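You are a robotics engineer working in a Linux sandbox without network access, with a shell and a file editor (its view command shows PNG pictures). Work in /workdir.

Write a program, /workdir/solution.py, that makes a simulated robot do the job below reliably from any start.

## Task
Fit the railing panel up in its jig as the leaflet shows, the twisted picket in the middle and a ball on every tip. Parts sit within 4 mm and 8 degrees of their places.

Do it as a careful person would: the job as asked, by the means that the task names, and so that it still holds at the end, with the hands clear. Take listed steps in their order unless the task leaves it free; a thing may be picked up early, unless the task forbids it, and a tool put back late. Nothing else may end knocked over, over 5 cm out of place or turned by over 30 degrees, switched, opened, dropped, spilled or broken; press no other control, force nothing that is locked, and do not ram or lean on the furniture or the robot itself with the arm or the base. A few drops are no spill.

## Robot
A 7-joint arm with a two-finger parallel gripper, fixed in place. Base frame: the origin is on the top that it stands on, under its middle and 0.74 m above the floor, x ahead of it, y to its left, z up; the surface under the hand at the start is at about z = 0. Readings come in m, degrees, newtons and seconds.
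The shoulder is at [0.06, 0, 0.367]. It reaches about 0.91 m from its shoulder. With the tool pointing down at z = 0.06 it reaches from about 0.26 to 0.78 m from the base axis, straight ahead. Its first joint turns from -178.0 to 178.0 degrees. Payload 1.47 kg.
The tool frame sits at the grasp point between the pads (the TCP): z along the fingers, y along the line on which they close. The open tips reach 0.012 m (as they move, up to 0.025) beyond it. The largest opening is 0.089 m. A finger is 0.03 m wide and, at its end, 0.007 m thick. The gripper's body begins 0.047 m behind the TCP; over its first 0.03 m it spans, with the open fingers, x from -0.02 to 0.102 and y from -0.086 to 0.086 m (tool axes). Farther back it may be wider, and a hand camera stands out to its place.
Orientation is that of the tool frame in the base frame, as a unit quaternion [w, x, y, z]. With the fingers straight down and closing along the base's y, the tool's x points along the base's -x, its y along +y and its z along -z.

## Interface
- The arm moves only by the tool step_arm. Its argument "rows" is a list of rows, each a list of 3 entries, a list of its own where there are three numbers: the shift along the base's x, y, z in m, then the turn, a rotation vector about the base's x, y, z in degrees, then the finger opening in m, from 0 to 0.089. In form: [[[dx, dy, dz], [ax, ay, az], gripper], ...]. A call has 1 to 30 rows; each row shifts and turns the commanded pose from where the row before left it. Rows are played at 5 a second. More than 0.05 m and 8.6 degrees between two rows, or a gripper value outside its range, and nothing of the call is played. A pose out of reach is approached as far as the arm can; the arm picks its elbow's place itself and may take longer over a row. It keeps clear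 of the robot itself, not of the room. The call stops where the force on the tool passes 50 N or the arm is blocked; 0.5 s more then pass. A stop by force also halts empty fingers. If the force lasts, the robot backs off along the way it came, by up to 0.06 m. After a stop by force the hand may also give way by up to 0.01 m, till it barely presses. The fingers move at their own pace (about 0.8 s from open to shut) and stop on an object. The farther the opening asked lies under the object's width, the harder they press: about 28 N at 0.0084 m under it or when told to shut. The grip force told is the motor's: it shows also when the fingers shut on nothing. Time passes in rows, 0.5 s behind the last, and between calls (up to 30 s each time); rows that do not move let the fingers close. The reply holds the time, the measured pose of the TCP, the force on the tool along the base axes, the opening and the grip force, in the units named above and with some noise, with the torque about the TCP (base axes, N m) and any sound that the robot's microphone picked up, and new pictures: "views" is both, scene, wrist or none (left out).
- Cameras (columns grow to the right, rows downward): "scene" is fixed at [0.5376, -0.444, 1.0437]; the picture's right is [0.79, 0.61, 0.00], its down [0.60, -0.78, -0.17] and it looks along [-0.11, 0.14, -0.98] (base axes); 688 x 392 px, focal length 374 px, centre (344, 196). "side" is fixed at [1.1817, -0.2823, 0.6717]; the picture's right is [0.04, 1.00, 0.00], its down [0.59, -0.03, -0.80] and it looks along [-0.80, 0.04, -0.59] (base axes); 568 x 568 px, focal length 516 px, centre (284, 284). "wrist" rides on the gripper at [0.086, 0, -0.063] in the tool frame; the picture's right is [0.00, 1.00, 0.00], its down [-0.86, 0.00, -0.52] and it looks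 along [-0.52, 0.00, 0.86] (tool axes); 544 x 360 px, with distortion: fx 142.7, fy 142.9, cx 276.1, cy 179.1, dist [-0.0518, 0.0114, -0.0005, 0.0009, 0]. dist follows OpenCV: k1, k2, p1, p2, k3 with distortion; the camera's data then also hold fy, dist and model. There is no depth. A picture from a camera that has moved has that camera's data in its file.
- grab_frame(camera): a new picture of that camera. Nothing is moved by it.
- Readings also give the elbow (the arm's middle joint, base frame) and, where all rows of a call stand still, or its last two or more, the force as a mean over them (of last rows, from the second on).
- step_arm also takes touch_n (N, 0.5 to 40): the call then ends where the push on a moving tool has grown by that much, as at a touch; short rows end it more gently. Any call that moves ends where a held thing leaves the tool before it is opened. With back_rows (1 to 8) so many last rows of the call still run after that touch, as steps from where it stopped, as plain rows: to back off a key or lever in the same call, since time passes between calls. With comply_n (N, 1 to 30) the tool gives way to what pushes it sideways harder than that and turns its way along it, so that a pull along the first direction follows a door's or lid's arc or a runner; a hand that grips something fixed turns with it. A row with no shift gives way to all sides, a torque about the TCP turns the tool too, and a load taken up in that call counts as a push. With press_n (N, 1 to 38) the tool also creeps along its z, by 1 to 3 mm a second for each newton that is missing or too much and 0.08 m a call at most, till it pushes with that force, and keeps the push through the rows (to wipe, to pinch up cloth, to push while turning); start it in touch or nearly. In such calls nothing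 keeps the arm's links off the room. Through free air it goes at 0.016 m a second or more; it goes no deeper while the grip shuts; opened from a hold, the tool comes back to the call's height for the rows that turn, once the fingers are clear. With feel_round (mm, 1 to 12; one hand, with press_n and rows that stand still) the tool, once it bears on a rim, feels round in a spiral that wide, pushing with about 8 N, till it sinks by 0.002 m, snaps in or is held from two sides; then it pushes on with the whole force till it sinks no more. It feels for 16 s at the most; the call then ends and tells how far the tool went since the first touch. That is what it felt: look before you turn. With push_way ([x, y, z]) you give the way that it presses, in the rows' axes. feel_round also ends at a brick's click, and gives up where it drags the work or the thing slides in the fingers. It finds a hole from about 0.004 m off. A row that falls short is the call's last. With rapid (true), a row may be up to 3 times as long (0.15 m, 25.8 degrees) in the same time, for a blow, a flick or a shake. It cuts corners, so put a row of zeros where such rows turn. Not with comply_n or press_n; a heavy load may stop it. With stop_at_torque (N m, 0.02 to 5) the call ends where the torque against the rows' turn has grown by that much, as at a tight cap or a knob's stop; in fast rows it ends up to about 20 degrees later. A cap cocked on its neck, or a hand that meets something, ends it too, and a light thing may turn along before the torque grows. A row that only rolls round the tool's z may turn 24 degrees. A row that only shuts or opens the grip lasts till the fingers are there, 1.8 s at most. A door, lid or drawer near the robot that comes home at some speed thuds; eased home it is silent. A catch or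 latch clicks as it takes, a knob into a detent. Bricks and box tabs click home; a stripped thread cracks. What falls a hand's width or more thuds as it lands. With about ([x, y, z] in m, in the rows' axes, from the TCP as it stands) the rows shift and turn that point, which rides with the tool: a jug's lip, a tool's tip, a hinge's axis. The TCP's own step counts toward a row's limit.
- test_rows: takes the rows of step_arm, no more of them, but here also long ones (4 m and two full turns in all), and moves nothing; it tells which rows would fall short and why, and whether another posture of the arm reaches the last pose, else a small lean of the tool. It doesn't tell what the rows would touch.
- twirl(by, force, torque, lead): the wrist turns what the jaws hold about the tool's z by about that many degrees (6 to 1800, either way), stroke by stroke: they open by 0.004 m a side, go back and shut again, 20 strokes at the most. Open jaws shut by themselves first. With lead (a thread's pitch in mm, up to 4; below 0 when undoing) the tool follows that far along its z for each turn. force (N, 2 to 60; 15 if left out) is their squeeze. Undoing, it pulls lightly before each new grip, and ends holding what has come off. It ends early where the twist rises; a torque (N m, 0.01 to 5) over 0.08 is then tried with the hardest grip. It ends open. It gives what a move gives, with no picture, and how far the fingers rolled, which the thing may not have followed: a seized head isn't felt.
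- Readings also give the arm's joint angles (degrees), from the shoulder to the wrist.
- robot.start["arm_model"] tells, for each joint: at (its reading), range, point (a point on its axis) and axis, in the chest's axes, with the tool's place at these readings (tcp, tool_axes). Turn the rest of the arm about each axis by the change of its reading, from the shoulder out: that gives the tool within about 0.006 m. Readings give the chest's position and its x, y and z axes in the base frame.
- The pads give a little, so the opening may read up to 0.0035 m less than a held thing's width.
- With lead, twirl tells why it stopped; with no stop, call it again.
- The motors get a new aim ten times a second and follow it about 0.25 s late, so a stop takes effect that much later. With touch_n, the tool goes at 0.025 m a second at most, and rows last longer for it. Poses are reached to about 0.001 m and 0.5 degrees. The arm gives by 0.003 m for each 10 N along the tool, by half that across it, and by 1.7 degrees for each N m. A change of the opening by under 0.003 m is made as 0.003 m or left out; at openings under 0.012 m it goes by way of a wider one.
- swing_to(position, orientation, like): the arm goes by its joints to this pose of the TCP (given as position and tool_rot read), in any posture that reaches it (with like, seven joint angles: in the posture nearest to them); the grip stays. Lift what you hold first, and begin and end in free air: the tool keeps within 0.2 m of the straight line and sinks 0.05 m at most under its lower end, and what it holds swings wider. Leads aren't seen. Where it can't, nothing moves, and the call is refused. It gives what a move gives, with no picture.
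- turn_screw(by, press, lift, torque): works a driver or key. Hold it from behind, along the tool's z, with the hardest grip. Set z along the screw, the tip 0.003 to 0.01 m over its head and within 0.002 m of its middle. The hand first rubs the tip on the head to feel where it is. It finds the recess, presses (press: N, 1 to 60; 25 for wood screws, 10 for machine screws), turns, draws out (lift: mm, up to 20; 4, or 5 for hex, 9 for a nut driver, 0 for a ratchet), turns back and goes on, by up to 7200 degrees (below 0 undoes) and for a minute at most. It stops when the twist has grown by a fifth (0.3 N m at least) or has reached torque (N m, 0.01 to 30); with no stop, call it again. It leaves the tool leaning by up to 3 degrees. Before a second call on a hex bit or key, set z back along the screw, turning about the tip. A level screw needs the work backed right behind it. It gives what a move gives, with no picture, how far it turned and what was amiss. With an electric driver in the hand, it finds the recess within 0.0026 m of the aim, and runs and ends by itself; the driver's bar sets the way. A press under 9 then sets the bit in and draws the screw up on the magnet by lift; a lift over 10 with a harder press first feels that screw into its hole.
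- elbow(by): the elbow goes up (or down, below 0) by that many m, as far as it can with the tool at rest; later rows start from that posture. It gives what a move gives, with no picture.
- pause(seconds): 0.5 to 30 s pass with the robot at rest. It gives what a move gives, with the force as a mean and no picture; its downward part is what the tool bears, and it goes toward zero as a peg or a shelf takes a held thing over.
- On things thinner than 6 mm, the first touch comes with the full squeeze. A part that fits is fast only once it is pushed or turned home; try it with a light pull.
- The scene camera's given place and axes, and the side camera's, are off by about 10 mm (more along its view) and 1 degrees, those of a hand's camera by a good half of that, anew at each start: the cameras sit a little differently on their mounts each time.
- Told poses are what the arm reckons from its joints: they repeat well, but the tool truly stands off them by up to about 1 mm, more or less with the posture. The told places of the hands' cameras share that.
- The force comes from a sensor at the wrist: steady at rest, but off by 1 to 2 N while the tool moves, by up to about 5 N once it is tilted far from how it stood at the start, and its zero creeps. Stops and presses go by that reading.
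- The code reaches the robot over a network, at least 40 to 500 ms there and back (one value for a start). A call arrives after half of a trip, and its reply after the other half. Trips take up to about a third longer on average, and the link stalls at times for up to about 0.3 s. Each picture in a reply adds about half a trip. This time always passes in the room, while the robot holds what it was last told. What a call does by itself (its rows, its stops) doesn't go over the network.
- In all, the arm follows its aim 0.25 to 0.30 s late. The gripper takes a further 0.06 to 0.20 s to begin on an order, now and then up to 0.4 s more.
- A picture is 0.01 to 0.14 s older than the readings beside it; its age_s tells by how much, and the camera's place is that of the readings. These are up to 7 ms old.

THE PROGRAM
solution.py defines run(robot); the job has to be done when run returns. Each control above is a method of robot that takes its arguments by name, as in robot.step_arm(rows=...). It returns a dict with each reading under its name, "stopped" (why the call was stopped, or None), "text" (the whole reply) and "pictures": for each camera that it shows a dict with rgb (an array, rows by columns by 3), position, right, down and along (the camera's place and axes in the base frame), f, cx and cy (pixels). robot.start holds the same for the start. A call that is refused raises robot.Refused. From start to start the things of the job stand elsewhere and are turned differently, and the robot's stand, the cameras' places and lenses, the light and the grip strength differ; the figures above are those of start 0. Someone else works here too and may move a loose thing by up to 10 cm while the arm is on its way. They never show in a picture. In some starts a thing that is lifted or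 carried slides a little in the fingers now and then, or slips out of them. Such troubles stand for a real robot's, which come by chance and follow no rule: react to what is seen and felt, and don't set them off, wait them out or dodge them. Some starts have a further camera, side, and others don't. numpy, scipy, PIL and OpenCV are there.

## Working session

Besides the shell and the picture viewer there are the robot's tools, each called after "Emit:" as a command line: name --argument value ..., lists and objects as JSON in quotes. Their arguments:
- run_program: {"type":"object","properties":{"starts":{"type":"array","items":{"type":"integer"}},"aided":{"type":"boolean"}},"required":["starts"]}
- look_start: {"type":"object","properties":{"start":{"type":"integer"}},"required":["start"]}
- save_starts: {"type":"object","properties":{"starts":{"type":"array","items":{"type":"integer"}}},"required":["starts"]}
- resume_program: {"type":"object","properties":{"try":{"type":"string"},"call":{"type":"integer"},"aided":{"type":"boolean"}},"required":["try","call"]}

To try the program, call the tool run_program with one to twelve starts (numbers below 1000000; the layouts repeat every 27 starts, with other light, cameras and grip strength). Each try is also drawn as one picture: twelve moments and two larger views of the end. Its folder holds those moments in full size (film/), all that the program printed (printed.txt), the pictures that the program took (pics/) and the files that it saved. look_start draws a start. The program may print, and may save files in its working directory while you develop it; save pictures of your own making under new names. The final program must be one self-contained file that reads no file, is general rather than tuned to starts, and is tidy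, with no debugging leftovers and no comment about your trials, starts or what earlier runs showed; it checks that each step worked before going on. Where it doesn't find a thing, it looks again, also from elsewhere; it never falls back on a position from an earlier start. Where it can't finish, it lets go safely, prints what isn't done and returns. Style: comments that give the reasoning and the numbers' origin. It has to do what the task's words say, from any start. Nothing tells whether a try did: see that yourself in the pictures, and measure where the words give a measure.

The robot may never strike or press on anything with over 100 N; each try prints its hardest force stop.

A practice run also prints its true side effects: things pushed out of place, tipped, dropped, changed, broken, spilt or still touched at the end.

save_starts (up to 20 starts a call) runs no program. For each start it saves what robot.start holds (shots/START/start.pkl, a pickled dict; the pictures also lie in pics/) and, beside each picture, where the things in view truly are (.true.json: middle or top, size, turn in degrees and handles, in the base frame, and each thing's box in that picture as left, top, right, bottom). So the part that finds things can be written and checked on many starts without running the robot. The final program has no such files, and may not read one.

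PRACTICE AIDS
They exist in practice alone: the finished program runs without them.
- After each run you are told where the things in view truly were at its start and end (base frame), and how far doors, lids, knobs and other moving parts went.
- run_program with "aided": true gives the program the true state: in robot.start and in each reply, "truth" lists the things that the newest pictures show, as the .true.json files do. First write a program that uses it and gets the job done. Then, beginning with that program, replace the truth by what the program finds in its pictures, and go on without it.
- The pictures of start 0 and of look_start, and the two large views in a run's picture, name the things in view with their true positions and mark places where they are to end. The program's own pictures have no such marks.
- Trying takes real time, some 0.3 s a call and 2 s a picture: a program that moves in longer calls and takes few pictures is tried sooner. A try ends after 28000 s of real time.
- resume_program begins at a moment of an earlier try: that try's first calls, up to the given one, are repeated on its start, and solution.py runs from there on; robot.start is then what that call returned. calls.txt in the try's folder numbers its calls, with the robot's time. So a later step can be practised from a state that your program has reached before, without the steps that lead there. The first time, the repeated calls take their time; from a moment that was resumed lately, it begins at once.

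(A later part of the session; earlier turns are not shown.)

```bash
cd /workdir && cat dev/src/10_head.py dev/src/15_parts.py dev/src/20_arm.py
```

```text
"""Fit up the railing panel in its jig, in the order of the leaflet."""

from collections import Counter, namedtuple
from functools import cached_property, lru_cache
from itertools import cycle, product

import cv2
import numpy as np
from scipy.ndimage import gaussian_filter1d
from scipy.optimize import least_squares
from scipy.spatial.transform import Rotation

MM = 0.001
EX, EY, EZ = np.eye(3)


def unit(v):
    return v / np.linalg.norm(v, axis=-1, keepdims=True)


def turn(axis, degrees):
    return Rotation.from_rotvec(np.radians(degrees) * np.asarray(axis, float)).as_matrix()


def rotvec(R):
    """The rotation vector of a matrix, in degrees."""
    return Rotation.from_matrix(R).as_rotvec(degrees=True)


def heading(v):
    return np.degrees(np.arctan2(v[1], v[0]))


def wrap(angle, period=360.0):
    return (angle + period / 2) % period - period / 2


class Pose:
    """A rigid placement: a rotation R, then a shift p."""

    def __init__(self, p=(0, 0, 0), R=np.eye(3)):
        self.p, self.R = np.array(p, float), np.array(R, float)

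    def __matmul__(self, other):
        return Pose(self.p + self.R @ other.p, self.R @ other.R)

    def __call__(self, points):
        return self.p + np.asarray(points, float) @ self.R.T

    def inv(self):
        return Pose(-self.p @ self.R, self.R.T)

    def moved(self, shift):
        return Pose(self.p + shift, self.R)

    def at(self, z):
        return Pose([self.p[0], self.p[1], z], self.R)


def hand(yaw, lean=0.0):
    """Tool axes for fingers that point down, with the camera facing the heading `yaw`.

    A positive lean swings the finger tips towards the camera's side, which raises the camera.
    """
    return turn(EZ, yaw) @ turn(EY, lean) @ np.diag([-1.0, 1.0, -1.0])


class Mishap(Exception):
    """A step did not work out; the caller looks again and decides how to go on."""


class Misjudged(Mishap):
    """A closer look has changed the plan. Nothing has been touched."""


# --------------------------------------------------------------------------------------------
# The parts. Sizes in mm, measured in close pictures and by the grip.
# --------------------------------------------------------------------------------------------

Solid = namedtuple("Solid", "shape middle half")  # shape: box, rod (along z), ball or hole


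class Kind:
    """A sort of part: its colour, its width between the jaws and the solids that make it up."""

    def __init__(self, name, colour, width, solids):
        self.name, self.colour, self.width, self.solids = name, colour, width, solids


def solid(shape, half_x, half_y, bottom, top, x=0.0):
    return Solid(shape, np.array([x, 0, (bottom + top) / 2]) * MM,
                 np.array([half_x, half_y, (top - bottom) / 2]) * MM)


def rail_kind(name, width, height):
    holes = [solid("hole", 6, 6, height / 2 - 2, height / 2, x=65 * i) for i in range(-2, 3)]
    return Kind(name, "steel", width * MM,
                [solid("box", 150, width / 2, -height / 2, height / 2)] + holes)


def bar_kind(name, width, *waist):
    # Both ends taper from 12 to 7 mm square over their last 4 mm.
    return Kind(name, "iron", width * MM,
                [solid("box", 6, 6, -86, 86), solid("box", 3.5, 3.5, -90, 90), *waist])


def ball_kind(name, colour, radius, centre):
    return Kind(name, colour, 2 * radius * MM,
                [solid("ball", radius, radius, centre - radius, centre + radius),
                 solid("rod", 12, 12, 0, 12), solid("rod", 8.5, 8.5, 12, 20)])


# Rails lie along their x and bars along their z, both about their middles.
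# Shoes and balls have their origin in the middle of the face that they stand on.
JIG = Kind("jig", "blue", 0.08, [solid("box", 180, 40, 0, 8)])
TUBE = rail_kind("tube rail", 30, 20)
FLAT = rail_kind("flat rail", 25, 8)
POST = bar_kind("end post", 20, solid("box", 10, 10, -70, 70))
PLAIN = bar_kind("plain picket", 12)
TWISTED = bar_kind("twisted picket", 16, solid("rod", 7.5, 7.5, -58, 58))
SHOE = Kind("shoe", "black", 0.029, [solid("rod", 10, 10, 0, 23),
                                     solid("rod", 14.5, 14.5, 1, 9.5), solid("rod", 11.5, 11.5, 13, 21)])
LARGE = ball_kind("large ball", "silver", 18, 34)
SMALL = ball_kind("small ball", "gold", 12, 29)
RAILS, BARS, FITTINGS = (TUBE, FLAT), (POST, PLAIN, TWISTED), (SHOE, LARGE, SMALL)


def alike(kind):
    """The two sorts of picket are sought as one."""
    return PLAIN if kind is TWISTED else kind


PITCH = 65 * MM  # from hole to hole
# Heights over the table in the finished panel.
JIG_TOP, TUBE_TOP, SHOULDER, FLAT_TOP, TIP = 0.008, 0.028, 0.168, 0.176, 0.188


def surface(part):
    """Points that span a solid, at most about 15 mm apart."""
    if part.shape in ("box", "hole"):
        points = list(product(*(np.linspace(-1, 1, 2 + int(h / 0.008)) for h in part.half)))
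    else:
        levels = np.linspace(-1, 1, 9 if part.shape == "ball" else 2)
        radii = np.sqrt(1 - levels ** 2) if part.shape == "ball" else np.ones(2)
        points = [turn(EZ, angle) @ [r, 0, z] for r, z in zip(radii, levels) for angle in range(0, 360, 30)]
    return part.middle + part.half * np.array(points)


SURFACES = {kind.name: [surface(part) for part in kind.solids] for kind in (JIG, *RAILS, *BARS, *FITTINGS)}


class Thing:
    """A part at a pose, with how well (0 to 1) the pictures bore that out."""

    def __init__(self, kind, pose, score=1.0):
        self.kind, self.pose, self.score = kind, pose, score

    @property
    def middle(self):
        return self.pose(self.kind.solids[0].middle)

    @property
    def points(self):
        return self.pose(np.vstack(SURFACES[self.kind.name]))

    @property
    def upright(self):
        """Within 15 degrees of the way it is fitted; the jaws square up that much."""
        return self.pose.R[2, 2] > 0.966

    @property
    def on_end(self):
        return abs(self.axis[2]) > 0.8

    @property
    def axis(self):
        """The direction of its length."""
        return self.pose.R[:, 0 if self.kind in RAILS else 2]

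    def line(self, count):
        """Points from end to end of a rail or bar."""
        return self.middle + np.linspace(-1, 1, count)[:, None] * max(self.kind.solids[0].half) * self.axis

    def distance(self, point):
        return np.linalg.norm(self.points - point, axis=1).min()

    def meets(self, point):
        """Whether the point lies within 4 mm of the box round its first solid."""
        _, middle, half = self.kind.solids[0]
        return np.all(np.abs(self.pose.inv()(point) - middle) < half + 0.004)


def resting(kind, spot, R):
    """A part with those axes that rests on a level face, the middle of its first solid over that spot."""
    pose = Pose(spot - R @ kind.solids[0].middle, R)
    return Thing(kind, pose.moved((spot[2] - Thing(kind, pose).points[:, 2].min()) * EZ))


def laid_along(kind, middle, axis, roll=0):
    """A rail or bar along that line, rolled from level by so many degrees, but not sunk into the table."""
    across = unit(np.cross(EZ, axis))
    R = np.column_stack([axis, across, np.cross(axis, across)]) @ turn(EX, roll) @ turn(EY, 90 * (kind in BARS))
    return Thing(kind, Pose(middle - min(Thing(kind, Pose(middle, R)).points[:, 2].min(), 0) * EZ, R))


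def lying(kind, direction):
    """Axes of a shoe or ball on its side, its foot towards that heading."""
    # The large ball's sphere is 6 mm thicker than its collar, 34 mm along, which raises it by 10 degrees.
    # A shoe rests on its flange alone, or 12 degrees farther over with its head down too.
    return turn(EZ, direction) @ turn(EY, {LARGE: -80, SMALL: -90, SHOE: -96}[kind])


def rests(kind):
    """The ways a shoe or ball can rest: standing, on its side or, a shoe only, on its head."""
    return [np.eye(3), *(lying(kind, direction) for direction in range(0, 360, 45))] + [turn(EX, 180)] * (kind is SHOE)


# --------------------------------------------------------------------------------------------
# Moving
# --------------------------------------------------------------------------------------------

def tip_reach(opening):
    """How far the finger tips lie beyond the TCP: 24.5 mm shut, 12 mm wide open."""
    return 0.0245 - 1.58 * opening ** 2


def between(start, goal, step, pace):
    """Poses from start to goal, both included, at most `step` m and `pace` degrees apart."""
    shift, spin = goal.p - start.p, rotvec(goal.R @ start.R.T)
    count = int(np.ceil(max(np.linalg.norm(shift) / step, np.linalg.norm(spin) / pace, 1e-6)))
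    return [Pose(start.p + t * shift, turn(spin, t) @ start.R) for t in np.linspace(0, 1, count + 1)]


class Arm:
    """Moves in absolute poses: short ways by rows, long ways by the joints.

    Over long rows the robot lets its elbow drift sideways, as far as the wall. So the posture at the
    end of every long move is worked out here, with the elbow up.
    """

    # How firmly each joint is kept at its first guess: the third turns the elbow, the fifth the forearm.
    STIFFNESS = np.array([0, 0, 2e-3, 0, 1e-4, 0, 0])

    def __init__(self, robot):
        self.robot = robot
        self.read(robot.start)
        self.aim = self.first_pose = self.pose
        self.opening = min(self.width, 0.089)
        model = robot.start["arm_model"]
        self.joints = list(zip(np.add(robot.start["chest position"], model["point"]),
                               unit(np.array(model["axis"])), model["at"]))
        self.least, self.most = np.array(model["range"]).T
        # The elbow is straight at 23 degrees; 34 leave 3 mm of reach. Bent farther than this, elbow and
        # wrist bring the hand close to the arm. Near the last joint's stop, rows swing the elbow out.
        self.least[3:], self.most[3:] = (34, -130, -65, -170), (168, 130, 150, 170)

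    def read(self, reply):
        w, x, y, z = reply["tool_rot"]
        self.reply = reply
        self.pose = Pose(reply["position"], Rotation.from_quat([x, y, z, w]).as_matrix())
        self.angles, self.width = np.array(reply["joint angles"]), reply["grip_width"]

    @property
    def holds(self):
        """The jaws have stopped well short of the opening asked."""
        return self.width > self.opening + 0.003

    def chain(self, postures):
        """For rows of joint angles: a point on each joint's axis, those axes, the TCP and the tool's axes."""
        p, R, points, axes = np.zeros((len(postures), 3)), np.eye(3), [], []
        for (point, axis, first), angles in zip(self.joints, postures.T):
            points.append(p + R @ point)
            R = R @ turn(axis, angles[:, None] - first)
            axes.append(R @ axis)
            p = points[-1] - R @ point
        return np.stack(points, 1), np.stack(axes, 1), p + R @ self.first_pose.p, R @ self.first_pose.R

    def postures(self, poses, like=None):
        """Joint angles for each pose, near `like` or else with the elbow up. Out of reach, the elbow is straight."""
        tcp, tool = np.array([pose.p for pose in poses]), np.array([pose.R for pose in poses])
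        if like is None:  # Face the wrist, 0.27 m behind the TCP, and bend as for work on the table.
            azimuth = heading((tcp - 0.27 * tool[:, :, 2]).T)
            like = np.tile([0.0, 20, 0, 110, 0, 45, 0], (len(poses), 1))
            like[:, 0], like[:, 6] = azimuth, wrap(azimuth - heading(tool[:, :, 1].T) - 90)
        angles = np.broadcast_to(like, (len(poses), 7)).copy()
        for _ in range(25):  # Damped Newton steps, in which 0.3 m count as much as a radian.
            points, axes, p, R = self.chain(angles)
            slopes = np.dstack([np.cross(axes, p[:, None] - points) / 0.3, axes])
            miss = np.hstack([np.degrees(tcp - p) / 0.3, rotvec(tool @ R.transpose(0, 2, 1))])
            step = np.linalg.solve(slopes @ slopes.transpose(0, 2, 1) + np.diag(self.STIFFNESS + 1e-3),
                                   slopes @ miss[..., None] - (self.STIFFNESS * (angles - like))[..., None])[..., 0]
            angles += step / np.maximum(np.abs(step).max(1, keepdims=True) / 20, 1)
            angles[:, 3] = np.maximum(angles[:, 3], 25)
            if np.abs(step).max() < 0.3:
                break
        angles[np.abs(miss).max(1) > 1, 3] = 23
        angles[:, 6] = wrap(angles[:, 6])
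        return angles

    def leeway(self, postures):
        """How many degrees each posture is from the nearest end of a joint's range."""
        return np.minimum(postures - self.least, self.most - postures).min(1)

    def drawn_in(self, pose, like=None):
        """The pose, moved towards the base as far as it takes to be well within reach."""
        poses = [pose.moved(-k * unit(pose.p * [1, 1, 0])) for k in np.arange(0, 0.2, 0.004)]
        return poses[np.argmax(self.postures(poses, like)[:, 3] > self.least[3] + 7)]

    def go(self, *goals, step=0.035, pace=8.0, rest=0, views="none", **options):
        """Pass through the poses, then stand for `rest` rows. Returns why it stopped, or None."""
        rows = []
        for goal in goals:
            poses, self.aim = between(self.aim, goal, step, pace), goal
            rows += [[(b.p - a.p).tolist(), rotvec(b.R @ a.R.T).tolist(), self.opening]
                     for a, b in zip(poses, poses[1:])]
        rows += [[[0, 0, 0], [0, 0, 0], self.opening]] * rest
        while rows:
            batch, rows = rows[:30], rows[30:]
            self.read(self.robot.step_arm(rows=batch, views="none" if rows else views, **options))
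            stopped = self.reply["stopped"] or next((key for key in self.reply if "out of reach" in key), None)
            if stopped:
                self.aim = self.pose
                return stopped
        return None

    def travel(self, *goals, **options):
        """A move through free air: any stop is a mishap."""
        stopped = self.go(*goals, **options)
        if stopped:
            raise Mishap(stopped)

    def rise(self, z, **options):
        """Go up to that height, and in towards the base if the reach calls for it."""
        self.travel(self.drawn_in(self.aim.at(max(z, self.aim.p[2])), self.angles), **options)

    def swing(self, goal, posture=None, stride=45):
        """Go by the joints, all in step; in strides, so that the robot has no other way to choose."""
        posture = self.postures([goal])[0] if posture is None else posture
        way = np.linspace(self.angles, posture, 2 + int(np.abs(posture - self.angles)[:6].max() / stride))[1:]
        for pose, like in zip([*map(Pose, *self.chain(way)[2:])][:-1] + [goal], way):
            x, y, z, w = Rotation.from_matrix(pose.R).as_quat()
            try:
                self.read(self.robot.swing_to(position=pose.p.tolist(), orientation=[w, x, y, z], like=like.tolist()))
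            except self.robot.Refused as refusal:
                raise Mishap(refusal) from None
            self.aim = self.pose if self.reply["stopped"] else pose
            if self.reply["stopped"]:
                raise Mishap(self.reply["stopped"])

    def follow(self, poses):
        """Go by the joints through poses that lie close together."""
        for pose in poses:
            self.swing(pose, self.postures([pose], self.angles)[0])

    def settle(self, goal):
        """Reach a pose closely: the joints stick by up to 1 mm, so aim off by what is missing."""
        self.travel(goal, rest=2)
        for _ in range(3):
            miss, skew = (goal.p - self.pose.p) * [1, 1, 0], goal.R @ self.pose.R.T
            if np.linalg.norm(miss) < 0.5 * MM and np.linalg.norm(rotvec(skew)) < 0.4:
                break
            self.travel(Pose(self.aim.p + miss, skew @ self.aim.R), rest=2)

    def feel(self, shift, force, step=2 * MM, **options):
        """Shift the tool until it meets that force. Returns True if it did."""
        return bool(self.go(self.aim.moved(shift), step=step, touch_n=force, **options))

    def twist(self, point, degrees):
        """Turn about the vertical through a point of the tool, pushing down with 3 N. Returns True if it jams."""
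        rows = [[[0, 0, 0], [0, 0, 2 * int(np.sign(degrees))], self.opening]] * int(abs(degrees) / 2)
        jam = {"stop_at_torque": 0.06} if degrees > 0 else {}
        self.read(self.robot.step_arm(rows=rows, about=(self.pose.R @ point * [1, 1, 0]).tolist(),
                                      press_n=3, push_way=[0, 0, -1], **jam))
        self.aim = self.pose
        return bool(self.reply["stopped"])

    def jaws(self, opening, **options):
        self.opening = float(np.clip(opening, 0, 0.089))
        self.go(rest=4, **options)
```

```bash
cd /workdir && cat dev/src/30_vision.py
```

```text
# --------------------------------------------------------------------------------------------
# Seeing
# --------------------------------------------------------------------------------------------

def ramp(x, zero, one):
    return np.clip((x - zero) / (one - zero), 0, 1)


def blur(image, sigma):
    return cv2.GaussianBlur(image.astype(np.float32), (0, 0), sigma)


def sample(image, uv, how=cv2.INTER_LINEAR):
    """The image at pixel places given as an array of rows by columns by 2."""
    return cv2.remap(image, uv.astype(np.float32), None, how)


def told_pose(picture):
    axes = np.array([picture["right"], picture["down"], picture["along"]]).T
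    return Pose(picture["position"], Rotation.from_matrix(axes).as_matrix())


class Picture:
    """A picture of any camera, taken at its word."""

    def __init__(self, picture):
        self.data = picture
        self.rgb = blur(picture["rgb"], 0.6)
        self.clear = np.ones(self.rgb.shape[:2], np.float32)

    @property
    def camera(self):
        return told_pose(self.data)

    def pixels(self, points):
        """Points in the camera's frame to pixels."""
        data = self.data
        k1, k2, p1, p2, _ = data.get("dist", [0] * 5)
        depth = np.maximum(points[..., 2], 1e-3)
        x, y = np.clip(points[..., 0] / depth, -3, 3), np.clip(points[..., 1] / depth, -3, 3)
        r2 = x * x + y * y
        k = 1 + k1 * r2 + k2 * r2 * r2
        x, y = x * k + 2 * p1 * x * y + p2 * (r2 + 2 * x * x), y * k + p1 * (r2 + 2 * y * y) + 2 * p2 * x * y
        return np.stack([data["f"] * x + data["cx"], data.get("fy", data["f"]) * y + data["cy"]], -1)

    def project(self, points):
        return self.pixels(self.camera.inv()(points))


class Eye:
    """What is known about the hand's camera: where it sits, and the colour it gives the wood."""

    def __init__(self, tool, picture):
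        self.told = self.mount = tool.inv() @ told_pose(picture)
        self.wood = None


class View(Picture):
    """A picture of the hand's camera."""

    def __init__(self, eye, picture, position, opening):
        super().__init__(picture)
        self.eye = eye
        # The camera's axes are told with one more digit than the tool's.
        self.tool = Pose(position, told_pose(picture).R @ eye.told.R.T)
        # The lens smears beyond 55 degrees off its axis, and the hand hides the foot of the picture.
        self.clear[:5] = self.clear[305:] = self.clear[:, :85] = self.clear[:, 467:] = 0
        inner, tip = opening / 2, tip_reach(opening)
        for side in (-1, 1):
            for box in (((-0.015, 0.015), (inner + 0.001, inner + 0.011), (-0.03, tip)),
                        ((-0.016, 0.016), (inner + 0.003, inner + 0.018), (-0.04, tip - 0.018)),
                        ((-0.016, 0.016), (inner * 0.6 + 0.007, inner + 0.03), (-0.07, tip - 0.042))):
                corners = np.array(list(product(*box))) * [1, side, 1]
                uv = self.pixels(eye.mount.inv()(corners))
                cv2.fillConvexPoly(self.clear, cv2.convexHull(uv.round().astype(np.int32)), 0)

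    @property
    def camera(self):
        return self.tool @ self.eye.mount

    def shows(self, point):
        return sample(self.clear, self.project(point)[None, None])[0, 0] > 0.99

    def clear_of(self, things):
        """The clear pixels, less those that the things cover."""
        clear = self.clear.copy()
        for thing in things:
            for points in SURFACES[thing.kind.name]:
                cv2.fillConvexPoly(clear, cv2.convexHull(self.project(thing.pose(points)).round().astype(np.int32)), 0)
        return cv2.erode(clear, np.ones((3, 3)))

    @cached_property
    def contrast(self):
        """Brightness and tint against the wood's. Shadows leave no mark in the tint."""
        q = self.rgb / self.eye.wood
        return np.dstack([q.mean(2), 1.5 * (q[..., 2] - q[..., 0])]).astype(np.float32)

    @cached_property
    def colours(self):
        """For each colour, how much each pixel looks like it (0 to 1).

        The hue, log(blue / red) against the wood's, hardly changes with the lighting: gold -0.8,
        brown racks -0.15, wood 0, floor, paper and silver 0.4, steel 0.6 and the jig 1.4.
        """
        q = self.rgb / self.eye.wood
        hue = np.log((q[..., 2] + 0.03) / (q[..., 0] + 0.03))
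        light = q[..., 1]
        # The hand shades the table, so brightness is taken against that of the wood nearby.
        wooden = (np.abs(hue) < 0.1) & (light > 0.4)
        light = light * (blur(wooden, 12) + 0.02) / (blur(wooden * light, 12) + 0.02)
        black = ramp(light, 0.55, 0.4) * ramp(hue, -0.3, -0.1) * ramp(hue, 1.0, 0.8)
        grey = ramp(hue, 0.1, 0.25) * ramp(hue, 1.1, 0.9)
        # The racks differ from the table more in log(green / red): by -0.08, against 0.02 for its grain.
        brown = ramp(np.log((q[..., 1] + 0.03) / (q[..., 0] + 0.03)), -0.035, -0.06)
        colours = {
            "wood": ramp(np.abs(hue), 0.17, 0.1) * ramp(light, 0.5, 0.65) * (1 - brown),
            "gold": ramp(hue, -0.2, -0.45),
            "silver": ramp(hue, 0.05, 0.2) * ramp(hue, 1.1, 0.9) * ramp(light, 0.3, 0.5),
            "steel": ramp(hue, 0.2, 0.45) * ramp(hue, 1.1, 0.9) * ramp(light, 1.1, 0.9),
            "iron": np.maximum(ramp(light, 0.8, 0.6) * ramp(hue, -0.14, -0.04) * ramp(hue, 1.0, 0.8),
                               grey * ramp(light, 1.2, 1.0)),
            "black": black,
            "blue": ramp(hue, 0.5, 1.0),
        }
        colours = {name: image.astype(np.float32) for name, image in colours.items()}
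        # Where the jig's blue fades into the wood, a thin line has the hue of silver.
        colours["silver"] = cv2.morphologyEx(colours["silver"], cv2.MORPH_OPEN, np.ones((3, 3)))
        # The twist's bright glints lie between its dark flanks.
        closed = cv2.morphologyEx(colours["iron"], cv2.MORPH_CLOSE, np.ones((7, 7)))
        colours["iron"] = np.maximum(colours["iron"], closed * grey.astype(np.float32))
        return colours


def outline(part, eye):
    """Points along the outline of one solid as seen from `eye`, with their tangents."""
    shape, middle, half = part
    eye = eye - middle
    lines = []

    def straight(centre, axis):
        count = max(2, min(25, int(half[axis] / 0.002)))
        along = np.linspace(-1, 1, count) * (half[axis] - min(0.002, 0.6 * half[axis]))
        lines.append((centre + along[:, None] * np.eye(3)[axis], np.tile(np.eye(3)[axis], (count, 1))))

    angles = np.linspace(0, 2 * np.pi, 36, endpoint=False)[:, None]
    if shape == "ball":
        towards, k = unit(eye), half[0] / np.linalg.norm(eye)
        a = unit(np.cross(towards, [0.1, 0.2, 1]))
        b = np.cross(towards, a)
        ring = a * np.cos(angles) + b * np.sin(angles)
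        lines.append((half[0] * (k * towards + np.sqrt(1 - k * k) * ring), np.cross(towards, ring)))
    elif shape == "rod":
        ring = EX * np.cos(angles) + EY * np.sin(angles)
        facing = ring @ eye > half[0]
        for end in (-1, 1):
            rim = ring[facing != (end * eye[2] > half[2])]
            lines.append((half[0] * rim + end * half[2] * EZ, np.cross(EZ, rim)))
            if facing.any():
                aside = end * np.degrees(np.arccos(half[0] / np.hypot(*eye[:2])))
                straight(half[0] * turn(EZ, heading(eye) + aside) @ EX, 2)
    else:
        for axis, first, second in product(range(3), (-1, 1), (-1, 1)):
            corner = np.roll([0, first, second], axis)
            faces_seen = np.sum(corner * eye > half)
            if (corner[2] == 1 and eye[2] > 0) if shape == "hole" else faces_seen == 1:
                straight(corner * half, axis)
    if not lines:
        return np.zeros((0, 3)), np.zeros((0, 3))
    return middle + np.vstack([p for p, _ in lines]), np.vstack([t for _, t in lines])


def in_line(part, eye, points):
    """Which of the sight lines from `eye` through the points meet the solid."""
    start, way = (eye - part.middle) / part.half, (points - eye) / part.half + 1e-12
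    near, far = np.zeros(len(points)), np.full(len(points), np.inf)
    round_axes = {"rod": 2, "ball": 3}.get(part.shape, 0)
    if round_axes:
        s, w = start[:round_axes], way[:, :round_axes]
        a, b = np.sum(w * w, 1), w @ s
        root = np.sqrt(np.maximum(b * b - a * (s @ s - 1), 0))
        near, far = np.maximum(near, (-b - root) / a), (-b + root) / a
    for axis in range(round_axes, 3):
        t = (np.array([[-1], [1]]) - start[axis]) / way[:, axis]
        near, far = np.maximum(near, t.min(0)), np.minimum(far, t.max(0))
    return near < far


def silhouette(view, kind, seen, others=()):
    """The part's outline in a view: points in its own frame, pixels and outward normals.

    `seen` is its pose in the camera's frame. Stretches in line with other things are left out.
    """
    eye = seen.inv().p
    found = []
    for part in kind.solids:
        points, tangents = outline(part, eye)
        uv = view.pixels(seen(points))
        along = unit(view.pixels(seen(points + 1e-4 * tangents)) - uv + 1e-9)
        normals = along[:, ::-1] * [-1, 1]
        outward = np.sign(np.sum((uv - view.pixels(seen(part.middle))) * normals, 1) + 1e-9)
        normals *= outward[:, None] * (-1 if part.shape == "hole" else 1)
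        keep = seen(points)[:, 2] > 0.02
        for other in kind.solids:
            if other is not part and "hole" not in (other.shape, part.shape):
                keep &= ~in_line(other, eye, points)
        found.append(np.hstack([points, uv, normals])[keep])
    found = np.vstack(found)
    for thing in others:
        camera = thing.pose.inv() @ view.camera
        for other in thing.kind.solids:
            found = found[~in_line(other, camera.p, (camera @ seen)(found[:, :3]))]
    if len(found):
        found = found[sample(view.clear, (found[:, 3:5] + 2 * found[:, 5:])[None])[0] > 0.99]
    return found[:, :3], found[:, 3:5], found[:, 5:]


def edges(view, colour, uv, normals, reach):
    """Search along each normal for the step from that colour to another: offsets and weights."""
    steps = np.arange(-reach - 2, reach + 2.01, 0.5)
    at = uv[:, None] + steps[:, None] * normals[:, None]
    along = normals[:, None, ::-1] * [-1, 1]
    # Silver is about as bright as the wood, so there the step in colour counts as well.
    image = np.dstack([view.contrast, 0.25 * view.colours[colour]]) if colour == "silver" else view.contrast
    profile = sum(sample(image, at + k * along, cv2.INTER_CUBIC) for k in (-1, 0, 1)) / 3
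    slope = np.linalg.norm(gaussian_filter1d(profile, 1.0, axis=1, order=1), axis=2) * 2
    # Shiny parts mirror the wood at their rim, so the inside is judged 2 and 4 px in.
    inside = np.maximum(*(sample(view.colours[colour], at - k * normals[:, None]) for k in (2, 4)))
    change = np.clip(inside - sample(view.colours[colour], at + 2 * normals[:, None]), 0, 1)[:, 4:-4]
    before, here, after = slope[:, 3:-5], slope[:, 4:-4], slope[:, 5:-3]
    steps = steps[4:-4]
    # 0.08 per pixel is the slope of a clear edge; the wood's grain gives about 0.02.
    weight = np.minimum(here / 0.08, 1) * (0.15 + 0.85 * change) * ((here >= before) & (here > after))
    pick = np.arange(len(uv)), np.argmax(weight * np.sqrt(here) * np.exp(-(steps / reach) ** 2), 1)
    bend = np.minimum(before[pick] - 2 * here[pick] + after[pick], -1e-9)
    offsets = steps[pick[1]] + 0.5 * np.clip(0.5 * (before[pick] - after[pick]) / bend, -1, 1)
    return offsets, weight[pick]


def adjust(views, kind, place, spread, reaches, others=()):
    """Fit parameters so that a part's outline meets the edges in the views.

    place(x, view) is the part's pose in that camera's frame; spread[i] is how far x[i] is expected
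    to lie from 0. Returns x and the share of the outline that has a fitting edge within a pixel.
    """
    spread = np.asarray(spread, float)
    free = np.flatnonzero(spread)
    x, swell, support = np.zeros(len(spread)), 0.0, 0.0
    for reach in reaches:
        rows, agreed = [], []
        for view in views:
            points, uv, normals = silhouette(view, kind, place(x, view), others)
            if len(points) < 4:
                continue
            offsets, weights = edges(view, kind.colour, uv, normals, reach)
            slopes = [np.sum((view.pixels(place(x + 0.01 * spread * (np.arange(len(x)) == i), view)(points))
                              - uv) * normals, 1) / 0.01 for i in free]
            # A last unknown: blur shrinks a small round thing by up to a pixel, which would read as distance.
            slopes.append(np.full(len(points), float(kind in FITTINGS)))
            agreed.append((np.abs(offsets - swell) < 1) * np.minimum(2 * weights, 1))
            # Neighbours along an edge err together: a view counts as 20 readings good to 0.3 px.
            rows.append(np.column_stack(slopes + [offsets, weights * min(1, 20 / len(points)) / 0.3 ** 2]))
        if not rows:
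            break
        rows = np.vstack(rows)
        J, offsets, weights = rows[:, :-2], rows[:, -2], rows[:, -1]
        step, so_far = np.zeros(len(free) + 1), np.append(x[free] / spread[free], 0)
        for scale in np.linspace(reach, max(0.5, reach / 4), 6):
            w = weights / (1 + ((offsets - J @ step) / scale) ** 2)
            step = np.linalg.solve(J.T @ (w[:, None] * J) + np.eye(len(step)), J.T @ (w * offsets) - so_far)
        x[free] += step[:-1] * spread[free]
        swell = step[-1]
        # A glimpse of a few points proves nothing.
        support = sum(map(np.sum, agreed)) / max(sum(map(len, agreed)), 30)
    return x, support


def nudge(pose, x, pivot):
    """Shift a pose by x[:3] mm and turn it by x[3:] degrees, in the axes of `pivot` and about it."""
    return pivot @ Pose(x[:3] * MM, turn(x[3:6], 1)) @ pivot.inv() @ pose


def refine(views, thing, spread, reaches=(5, 3, 2, 1.5, 1.5), pivot=None, others=()):
    """A thing that stands still, fitted to views. By default it turns about its origin, in base axes."""
    pivot = pivot or Pose(thing.pose.p)
    x, support = adjust(views, thing.kind, lambda x, view: view.camera.inv() @ nudge(thing.pose, x, pivot),
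                        spread, reaches, others)
    return Thing(thing.kind, nudge(thing.pose, x, pivot), support)


def refine_held(view, held, spread):
    """The same for a thing in the hand, its pose in the tool's frame. It moves in its own axes, about the TCP."""
    pivot = Pose(R=held.pose.R)
    x, support = adjust([view], held.kind, lambda x, view: view.eye.mount.inv() @ nudge(held.pose, x, pivot),
                        spread, (4, 3, 2, 1.5, 1.5))
    return Thing(held.kind, nudge(held.pose, x, pivot), support)


def calibrate(views, jig):
    """Find the camera's true mount together with the jig, from views with the hand turned many ways.

    The told mount is off by some 6 mm and 0.6 degrees, far more than the holes forgive.
    """
    eye = views[0].eye

    def poses(x):
        return nudge(eye.mount, x[:6], Pose(eye.mount.p)), nudge(jig, x[6:], Pose(jig.p))

    def place(x, view):
        mount, plate = poses(x)
        return (view.tool @ mount).inv() @ plate

    x, support = adjust(views, JIG, place, [8, 8, 8, 1, 1, 1, 20, 20, 1, 0, 0, 3],
                        (20, 14, 10, 6, 4, 3, 2, 1.5, 1.5))
    eye.mount, jig = poses(x)
    return jig, support


def blue_plates(picture):
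    """Blue patches on the table within reach, the most jig-like first: (misfit, pose)."""
    cell = 3 * MM
    line = np.arange(-0.9, 0.9, cell)
    grid = np.dstack([*np.meshgrid(line, line), np.full((len(line),) * 2, JIG_TOP)])
    blue = ((picture.rgb[..., 2] > 1.4 * picture.rgb[..., 0] + 4) * picture.clear).astype(np.float32)
    mask = (sample(blue, picture.project(grid)) > 0.5).astype(np.uint8)
    found = []
    for contour in cv2.findContours(mask, cv2.RETR_EXTERNAL, cv2.CHAIN_APPROX_NONE)[0]:
        centre, sides, angle = cv2.minAreaRect(contour)
        centre, (width, length) = line[0] + cell * np.array(centre), np.sort(sides) * cell
        if width > 0.04 and length > 0.1 and 0.25 < np.hypot(*centre) < 0.8:
            # The plate's x is its long side, taken to point away from the robot.
            yaw = heading(centre) + wrap(angle + 90 * (sides[1] > sides[0]) - heading(centre), 180)
            found.append((abs(length - 0.36) + 4 * abs(width - 0.08), Pose([*centre, 0], turn(EZ, yaw))))
    return sorted(found, key=lambda item: item[0])


def wood_colour(view, jig):
    """The median of the warm pixels round the jig."""
    around = np.dstack([*np.meshgrid(np.linspace(-0.25, 0.25, 50), np.linspace(-0.12, 0.12, 30)),
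                        np.zeros((30, 50))])
    rgb = sample(view.rgb, view.project(jig(around))).reshape(-1, 3)
    return np.median(rgb[rgb[:, 2] < 0.8 * rgb[:, 0]], 0)
```

```bash
cd /workdir && cat dev/src/35_find.py
```

```text
# --------------------------------------------------------------------------------------------
# Finding the loose parts
# --------------------------------------------------------------------------------------------

CELL = 2 * MM
# Scores that a true part exceeds and a stain, a shadow or another part does not.
LEAST_SCORE = {TUBE: 0.5, FLAT: 0.5, POST: 0.5, PLAIN: 0.43, TWISTED: 0.43, SHOE: 0.75, LARGE: 0.72, SMALL: 0.75}


def smooth(image, inside):
    """The mean of a map over the cells whose offsets (u, v) in m satisfy `inside`."""
    line = np.arange(-90, 91) * CELL
    kernel = inside(*np.meshgrid(line, line)).astype(np.float32)
    rows, columns = (np.abs(k - 90).max() for k in np.nonzero(kernel))
    kernel = kernel[90 - rows:91 + rows, 90 - columns:91 + columns]
    return cv2.filter2D(image, -1, kernel / kernel.sum())


def ring(image, inner, outer):
    return smooth(image, lambda u, v: (np.hypot(u, v) >= inner) & (np.hypot(u, v) <= outer))


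def stripe(image, direction, along, across):
    """The mean over the cells within those ranges, either way, along and across a heading."""
    def inside(u, v):
        c, s = np.cos(np.radians(direction)), np.sin(np.radians(direction))
        x, y = np.abs(c * u + s * v), np.abs(c * v - s * u)
        return (along[0] <= x) & (x <= along[1]) & (across[0] <= y) & (y <= across[1])
    return smooth(image, inside)


def distance_to(mask):
    """For each cell, how far it is to the nearest cell of the mask, in m."""
    return np.minimum(cv2.distanceTransform((~mask).astype(np.uint8), cv2.DIST_L2, 5) * CELL, 1)


def peaks(score, least, apart, most):
    """Cells of the highest scores that lie that far apart, the best first."""
    score, found = score.copy(), []
    while len(found) < most and score.max() > least:
        row, column = np.unravel_index(np.argmax(score), score.shape)
        found.append((row, column))
        cv2.circle(score, (int(column), int(row)), int(apart / CELL), 0, -1)
    return found


def fill(views, thing):
    """How much more of a ball's colour lies 7 mm within its outline than 5 mm outside it."""
    # The collar of a standing ball mirrors the wood and is left out.
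    kind, found = Kind("ball", thing.kind.colour, 0, thing.kind.solids[:1 if thing.upright else 2]), []
    for view in views:
        _, uv, normals = silhouette(view, kind, view.camera.inv() @ thing.pose)
        if len(uv):
            mm = normals * MM * view.data["f"] / np.linalg.norm(view.camera.p - thing.middle)
            inner, outer = (sample(view.colours[kind.colour], (uv + k * mm)[None])[0] for k in (-7, 5))
            found.extend(inner - outer)
    # A true fit reaches 0.95 standing, but only 0.8 with the collar.
    return np.mean(found or [0]) / (0.95 if thing.upright else 0.8)


def refit(views, thing, others=(), reaches=(6, 4, 3, 2, 1.5, 1.5)):
    """A loose part fitted to views, moving only in the ways that its posture allows."""
    kind, on_end, pivot = thing.kind, thing.on_end, Pose(thing.middle, turn(EZ, heading(thing.axis)))
    if kind in FITTINGS:
        spread = [5, 5, 0.5, 0, 0, 0] if on_end else [5, 5, 0.5, 0, 5 * (kind is SHOE), 25]
        thing = refine(views, thing, spread, reaches, pivot, others)
        if kind is LARGE:  # Its rim mirrors the wood, which may leave little of an outline.
            thing.score = max(0.3 * thing.score + 0.7 * fill(views, thing), 0.9 * thing.score)
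        return thing
    if on_end:
        return refine(views, thing, [4, 4, 1, 0.3, 0.3, 0], reaches, None, others)
    # What lies flat on the table stays there; only a thing that lies on something may slope or roll.
    free = thing.points[:, 2].min() > 1e-4 or np.abs(thing.pose.R[2]).max() < 0.9999
    thing = refine(views, thing, [8, 4, 2 * free, 1.5 * (free and kind in RAILS), 2 * free, 3], reaches, pivot, others)
    thing.score *= thing.points[:, 2].min() > -0.003
    return thing


def fit_small(views, kind, spot, others):
    """A shoe or ball near that spot, in whichever way it rests."""
    guesses = [resting(kind, spot, R) for R in rests(kind)]
    guesses += [resting(kind, spot + 0.007 * way, np.eye(3)) for way in (EX, -EX, EY, -EY)]
    # A fallen posture has more freedom to fit, so it has to win by a margin.
    return max((refit(views, guess, others, (4, 3, 2, 1.5, 1.5)) for guess in guesses),
               key=lambda thing: thing.score + 0.06 * thing.upright)


def fit_long(views, kind, middle, axis, others):
    """A rail or a fallen bar: flat on the table under that line, along it or, a rail, rolled."""
    foot, level = middle * [1, 1, 0], unit(axis * [1, 1, 0])
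    guesses = [laid_along(kind, foot, level), laid_along(kind, middle, axis)]
    guesses += [Thing(kind, guesses[0].pose.moved(JIG_TOP * EZ))]
    if kind in RAILS:
        guesses += [laid_along(kind, foot, level, roll) for roll in (-37, 37, 90)]
    found = [refit(views, guess, others) for guess in guesses]
    # The plain posture has the least freedom to fit, so the others have to win by a margin.
    return max(found, key=lambda thing: thing.score + 0.08 * (thing is found[0]))


def fit_closely(view, thing, others):
    """A thing that is roughly known, fitted to one close view."""
    if thing.kind in RAILS:  # One edge may be up on something, which does not show from afar.
        found = [refit([view], laid_along(thing.kind, thing.middle, thing.axis, roll), others)
                 for roll in (0, -18, 18, -37, 37, 90)]
        return max(found, key=lambda rail: rail.score + holes_match([view], rail) + 0.1 * (rail is found[0]))
    # A wide search may catch a neighbour's stronger edge, so it has to fit clearly better.
    near, wide = refit([view], thing, others, (2, 1.5, 1.5)), refit([view], thing, others)
    return wide if wide.score > near.score + 0.2 else near


def other_posture(view, thing, others):
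    """The best fit, on the same sight line, of a shoe or ball that rests in another way."""
    ray, foot = thing.middle - view.camera.p, Pose(thing.middle).at(thing.points[:, 2].min()).p
    axes = [R for R in rests(thing.kind) if R[:, 2] @ thing.axis < 0.5]
    rises = [resting(thing.kind, foot, R).middle[2] - thing.middle[2] for R in axes]
    guesses = [resting(thing.kind, foot + ray * [1, 1, 0] * rise / ray[2], R) for R, rise in zip(axes, rises)]
    return max((refit([view], guess, others, (4, 3, 2, 1.5, 1.5)) for guess in guesses), key=lambda seen: seen.score)


def holes_match(views, rail):
    """A rail that was pushed along its length still fits its outline, but not its holes."""
    holes = Kind("holes", rail.kind.colour, 0, rail.kind.solids[1:])
    return refine(views, Thing(holes, rail.pose), [1, 1, 0, 0, 0, 0], (2, 1.5)).score


def is_in_place(view, thing, others):
    """Whether a view shows a part of the panel where it belongs."""
    if thing.kind is SHOE:  # Its outline is lost against the tube, but its flange is only 0.5 to 0.7 as bright.
        flange, tube = (sample(view.contrast[..., 0], view.project(thing.pose(
            [list(product((-x, x), (-0.004, 0, 0.004), [z]))]))).mean() for x, z in ((0.0115, 0.01), (0.023, 0)))
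        return flange < 0.82 * tube
    lean = 0.7 * (thing.kind in BARS)  # A bar leans a little until the rail is on.
    seen = refine([view], thing, [1.5, 1.5, 1, lean, lean, 0], (3, 2, 1.5), others=others)
    # An empty place scores up to 0.25, or 0.4 with a rail or bar askew over it; one in place scores 0.5 or more.
    return (seen.score > (0.38 if thing.kind in FITTINGS else 0.45)
            and np.linalg.norm(seen.middle - thing.middle) < 0.0035)


def perched(views, thing, others):
    """A fitting, or the flat rail, that sits on top of the tips and has not gone down; or None."""
    if thing.kind not in (*FITTINGS, FLAT):
        return None
    guesses = [Thing(thing.kind, thing.pose.at(TIP + height)) for height in (-0.007, -0.002, 0.003)]
    seen = max((refine(views, guess, [2, 2, 2, 3, 3, 0], others=others) for guess in guesses),
               key=lambda found: found.score)
    return seen if seen.score > 0.45 else None


def twistedness(views, bar):
    """The twisted picket is lighter than the plain ones, and its ridges make it flicker every 18 mm along."""
    z, found = np.linspace(-0.05, 0.05, 50), []
    for view in views:
        across = np.outer([-0.003, 0, 0.003], unit(np.cross(EZ, view.camera.p - bar.middle)))
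        strip = sample(view.contrast[..., 0], view.project(bar.middle + z[:, None, None] * EZ + across))
        found.append(strip.mean() * np.abs(np.hanning(50) * np.exp(2j * np.pi * z / 0.018) @ strip).mean())
    return np.mean(found)


def select(found, wanted, known):
    """The best of the found things within reach, at most wanted[kind] of each and no two in one place."""
    chosen = []
    for thing in sorted(found, key=lambda thing: -thing.score):
        if (thing.score > LEAST_SCORE[thing.kind] and np.hypot(*thing.middle[:2]) < 0.9
                and sum(alike(other.kind) is alike(thing.kind) for other in chosen) < wanted[alike(thing.kind)]
                and not any(other.meets(thing.middle) for other in known + chosen)):
            chosen.append(thing)
    return chosen


class Survey:
    """The table as several views agree on it, on a grid in the jig's frame.

    A place at the right height looks the same from everywhere; at a wrong height the views differ.
    """

    CORNER, FAR_CORNER = np.array([-0.44, -0.34]), np.array([0.58, 0.46])  # all that is in reach

    def __init__(self, views, jig):
        self.views, self.jig = views, jig
        u, v = np.meshgrid(*(np.arange(*ends, CELL) for ends in zip(self.CORNER, self.FAR_CORNER)))
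        self.grid = jig(np.dstack([u, v, 0 * u]))
        wood, seen = self.layers("wood", 0)
        self.bare = (wood * seen).max(0)

    def cells(self, points):
        """The column and row of the cell under each point."""
        cells = np.round((self.jig.inv()(points)[..., :2] - self.CORNER) / CELL).astype(np.int32)
        return np.clip(cells, 0, np.array(self.bare.shape[::-1], np.int32) - 1)

    def under(self, maps, points):
        """The values of a map, or of a stack of maps, under the points."""
        columns, rows = np.moveaxis(self.cells(points), -1, 0)
        return maps[..., rows, columns]

    def heights(self, things):
        """A map of how high those things rise."""
        heights = np.zeros_like(self.bare)
        parts = [thing.pose(points) for thing in things for points in SURFACES[thing.kind.name]]
        for points in sorted(parts, key=lambda points: points[:, 2].max()):
            cv2.fillConvexPoly(heights, cv2.convexHull(self.cells(points)), points[:, 2].max())
        return heights

    def clutter(self, things):
        """A map of how high all else may rise: what is not bare wood, the higher the wider it is."""
        # Shadows and outlines reach 12 mm round a known thing.
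        other = (self.bare < 0.5) & (distance_to(self.heights(things) > 0) > 0.012)
        across = self.jig.inv()(self.grid)[..., 1]
        # To the jig's right the table ends, and nothing stands there.
        heights = np.minimum(1.5 * distance_to(~other), np.where(across < -0.2, 0.02, 0.27))
        # To its left the leaflet's easel rises by 2 in 1 to 0.27 m, and its sides are sheer.
        # Parts of the print look like wood, so it is known by being mostly something else.
        wide = distance_to(ring(other.astype(np.float32), 0, 0.04) > 0.8) < 0.03
        depth = np.cumsum(wide & (across > 0.08), 0) * CELL
        easel = cv2.dilate(np.minimum(2 * depth + 0.02, 0.27) * wide * (depth > 0), np.ones((1, 41)))
        return np.maximum(heights * (heights > 0.005), easel)

    def layers(self, colour, z, others=()):
        """For each view, that colour at that height over each cell, and whether the view shows it."""
        places = [view.project(self.grid + z * EZ).astype(np.float32) for view in self.views]
        others = [other for other in others if other.kind is not JIG]
        return (np.array([sample(view.colours[colour], uv) for view, uv in zip(self.views, places)]),
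                np.array([sample(view.clear_of(others), uv) for view, uv in zip(self.views, places)]))

    def agreed(self, colour, z, others):
        values, seen = self.layers(colour, z, others)
        return (values * seen).sum(0) / np.maximum(seen.sum(0), 1.5)

    def nearest_views(self, point):
        showing = [view for view in self.views if view.shows(point)]
        return sorted(showing, key=lambda view: np.linalg.norm(view.camera.p - point))[:4]

    def still_there(self, thing, things):
        """A thing that was found before, with a score that is 0 if it has gone."""
        others = [other for other in things if other is not thing and other.kind is not JIG]
        seen = refit(self.nearest_views(thing.middle), thing, others, (2, 1.5, 1.5))
        # Having been there counts for it.
        thing.score = (seen.score + 0.08) * (np.linalg.norm(seen.middle - thing.middle) < 0.004)
        return thing

    def fittings(self, kind, others):
        """Shoes or balls: spots of their colour and size that hide the wood and have it round them."""
        radius = kind.width / 2
        layers = [self.agreed(kind.colour, z, others) for z in (max(kind.solids[0].middle[2], 0.018), radius)]
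        spot = np.maximum(*(ring(layer, 0, 0.7 * radius) - 1.5 * ring(layer, radius + 0.008, radius + 0.016)
                            for layer in layers))
        known = self.heights(others)
        around = ring(np.maximum(self.bare, known > 0), radius + 0.006, radius + 0.014)
        score = spot * (1 - 0.5 * ring(self.bare, 0, 0.006)) * ramp(around, 0.1, 0.7) * (known < 0.01)
        # The jig is searched apart, or its white lettering would crowd out a silver ball on the table.
        cells = peaks(score * (known == 0), 0.25, 0.028, 5) + peaks(score * (known > 0), 0.25, 0.028, 3)
        spots = [self.grid[cell] + known[cell] * EZ for cell in cells]
        others = [other for other in others if other.kind is not JIG]
        return [fit_small(self.nearest_views(spot), kind, spot, others) for spot in spots
                if len(self.nearest_views(spot)) > 1]

    def on_rail(self, kind, rail, others):
        """Balls that have come to rest on top of the flat rail in the panel."""
        others = [other for other in others if other.kind in FITTINGS]
        layer = self.agreed(kind.colour, FLAT_TOP + kind.solids[0].middle[2], others)
        score = ring(layer, 0, 0.35 * kind.width) * (self.heights([rail]) > 0)
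        spots = [self.grid[cell] + FLAT_TOP * EZ for cell in peaks(score, 0.4, 0.028, 2)]
        return [fit_small(self.nearest_views(spot), kind, spot, others) for spot in spots]

    def long_parts(self, kinds, others):
        """Rails or fallen bars: stripes of their colour, unlike what lies beside and beyond them.

        One end may rest on the jig, the tube or the rack, so the stripe is sought at several heights.
        """
        length, half = max(kinds[0].solids[0].half), min(kind.width for kind in kinds) / 2
        levels = np.arange(0.01, 0.06, 0.008)
        layers = np.array([self.agreed(kinds[0].colour, z, others) for z in levels])
        lines = []
        for colour in (layers[0], layers.max(0) ** 2):
            best, direction, most = np.zeros_like(colour), np.zeros_like(colour), len(lines) + 3
            for angle in range(0, 180, 3):
                score = (stripe(colour, angle, (0, length), (0, 0.8 * half))
                         - 0.5 * stripe(colour, angle, (0, length), (half + 0.008, half + 0.014))
                         - 0.3 * stripe(colour, angle, (length + 0.004, length + 0.02), (0, half)))
                direction[score > best] = angle + heading(self.jig.R[:, 0])
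                best = np.maximum(best, score)
            for cell in peaks(best, 0.35, 0.02, 40):
                offsets = [turn(EZ, -along) @ (self.grid[cell] - middle) for middle, along in lines[most - 3:]]
                if len(lines) < most and all(abs(u) > length or abs(v) > 0.022 for u, v, _ in offsets):
                    lines.append((self.grid[cell], direction[cell]))
        found, known, others = [], self.heights(others), [other for other in others if other.kind is not JIG]
        for middle, along in lines:
            axis = turn(EZ, along) @ EX
            section = self.under(layers, middle + np.linspace(-0.9, 0.9, 40)[:, None] * length * axis)
            slopes = [np.linspace(*ends, 40).round().astype(int) for ends in product(range(len(levels)), repeat=2)]
            z = levels[max(slopes, key=lambda slope: section[slope, range(40)].sum())]
            middle, axis = middle + z.mean() * EZ, unit(1.8 * length * axis + (z[-1] - z[0]) * EZ)
            if len(self.nearest_views(middle)) > 1:
                found += [fit_long(self.nearest_views(middle), kind, middle, axis, others) for kind in kinds]
        for thing in found:  # It cannot lie within something else.
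            thing.score *= np.mean(thing.line(15)[:, 2] > self.under(known, thing.line(15)) + 0.001)
        return found

    def standing_bars(self, middle, others):
        """Bars in a rack round `middle`: spots with iron over them at every height, in every view that shows it."""
        iron, seen, whole = 0, 0, 1
        for z in np.arange(0.05, 0.18, 0.02):
            values, shown = self.layers("iron", z)
            iron, seen, whole = iron + values * shown, seen + shown, np.minimum(whole, shown)
        each = (iron + 0.7) / (seen + 1)
        score = (each.min(0) + each.mean(0)) / 2
        score = (ring(score, 0, 0.004) - ring(score, 0.016, 0.024)) * (self.heights(others) == 0)
        score *= (whole.sum(0) > 1.5) & (np.linalg.norm(self.grid - middle, axis=2) < 0.2)
        poses = [Pose(self.grid[cell] + 0.096 * EZ, self.jig.R) for cell in peaks(score, 0.17, 0.025, 8)]
        # The two sorts of picket have much the same outline; they are told apart afterwards.
        return [refit(self.views, Thing(kind, pose), [Thing(POST, other) for other in poses if other is not pose])
                for pose in poses for kind in (POST, PLAIN)]
```

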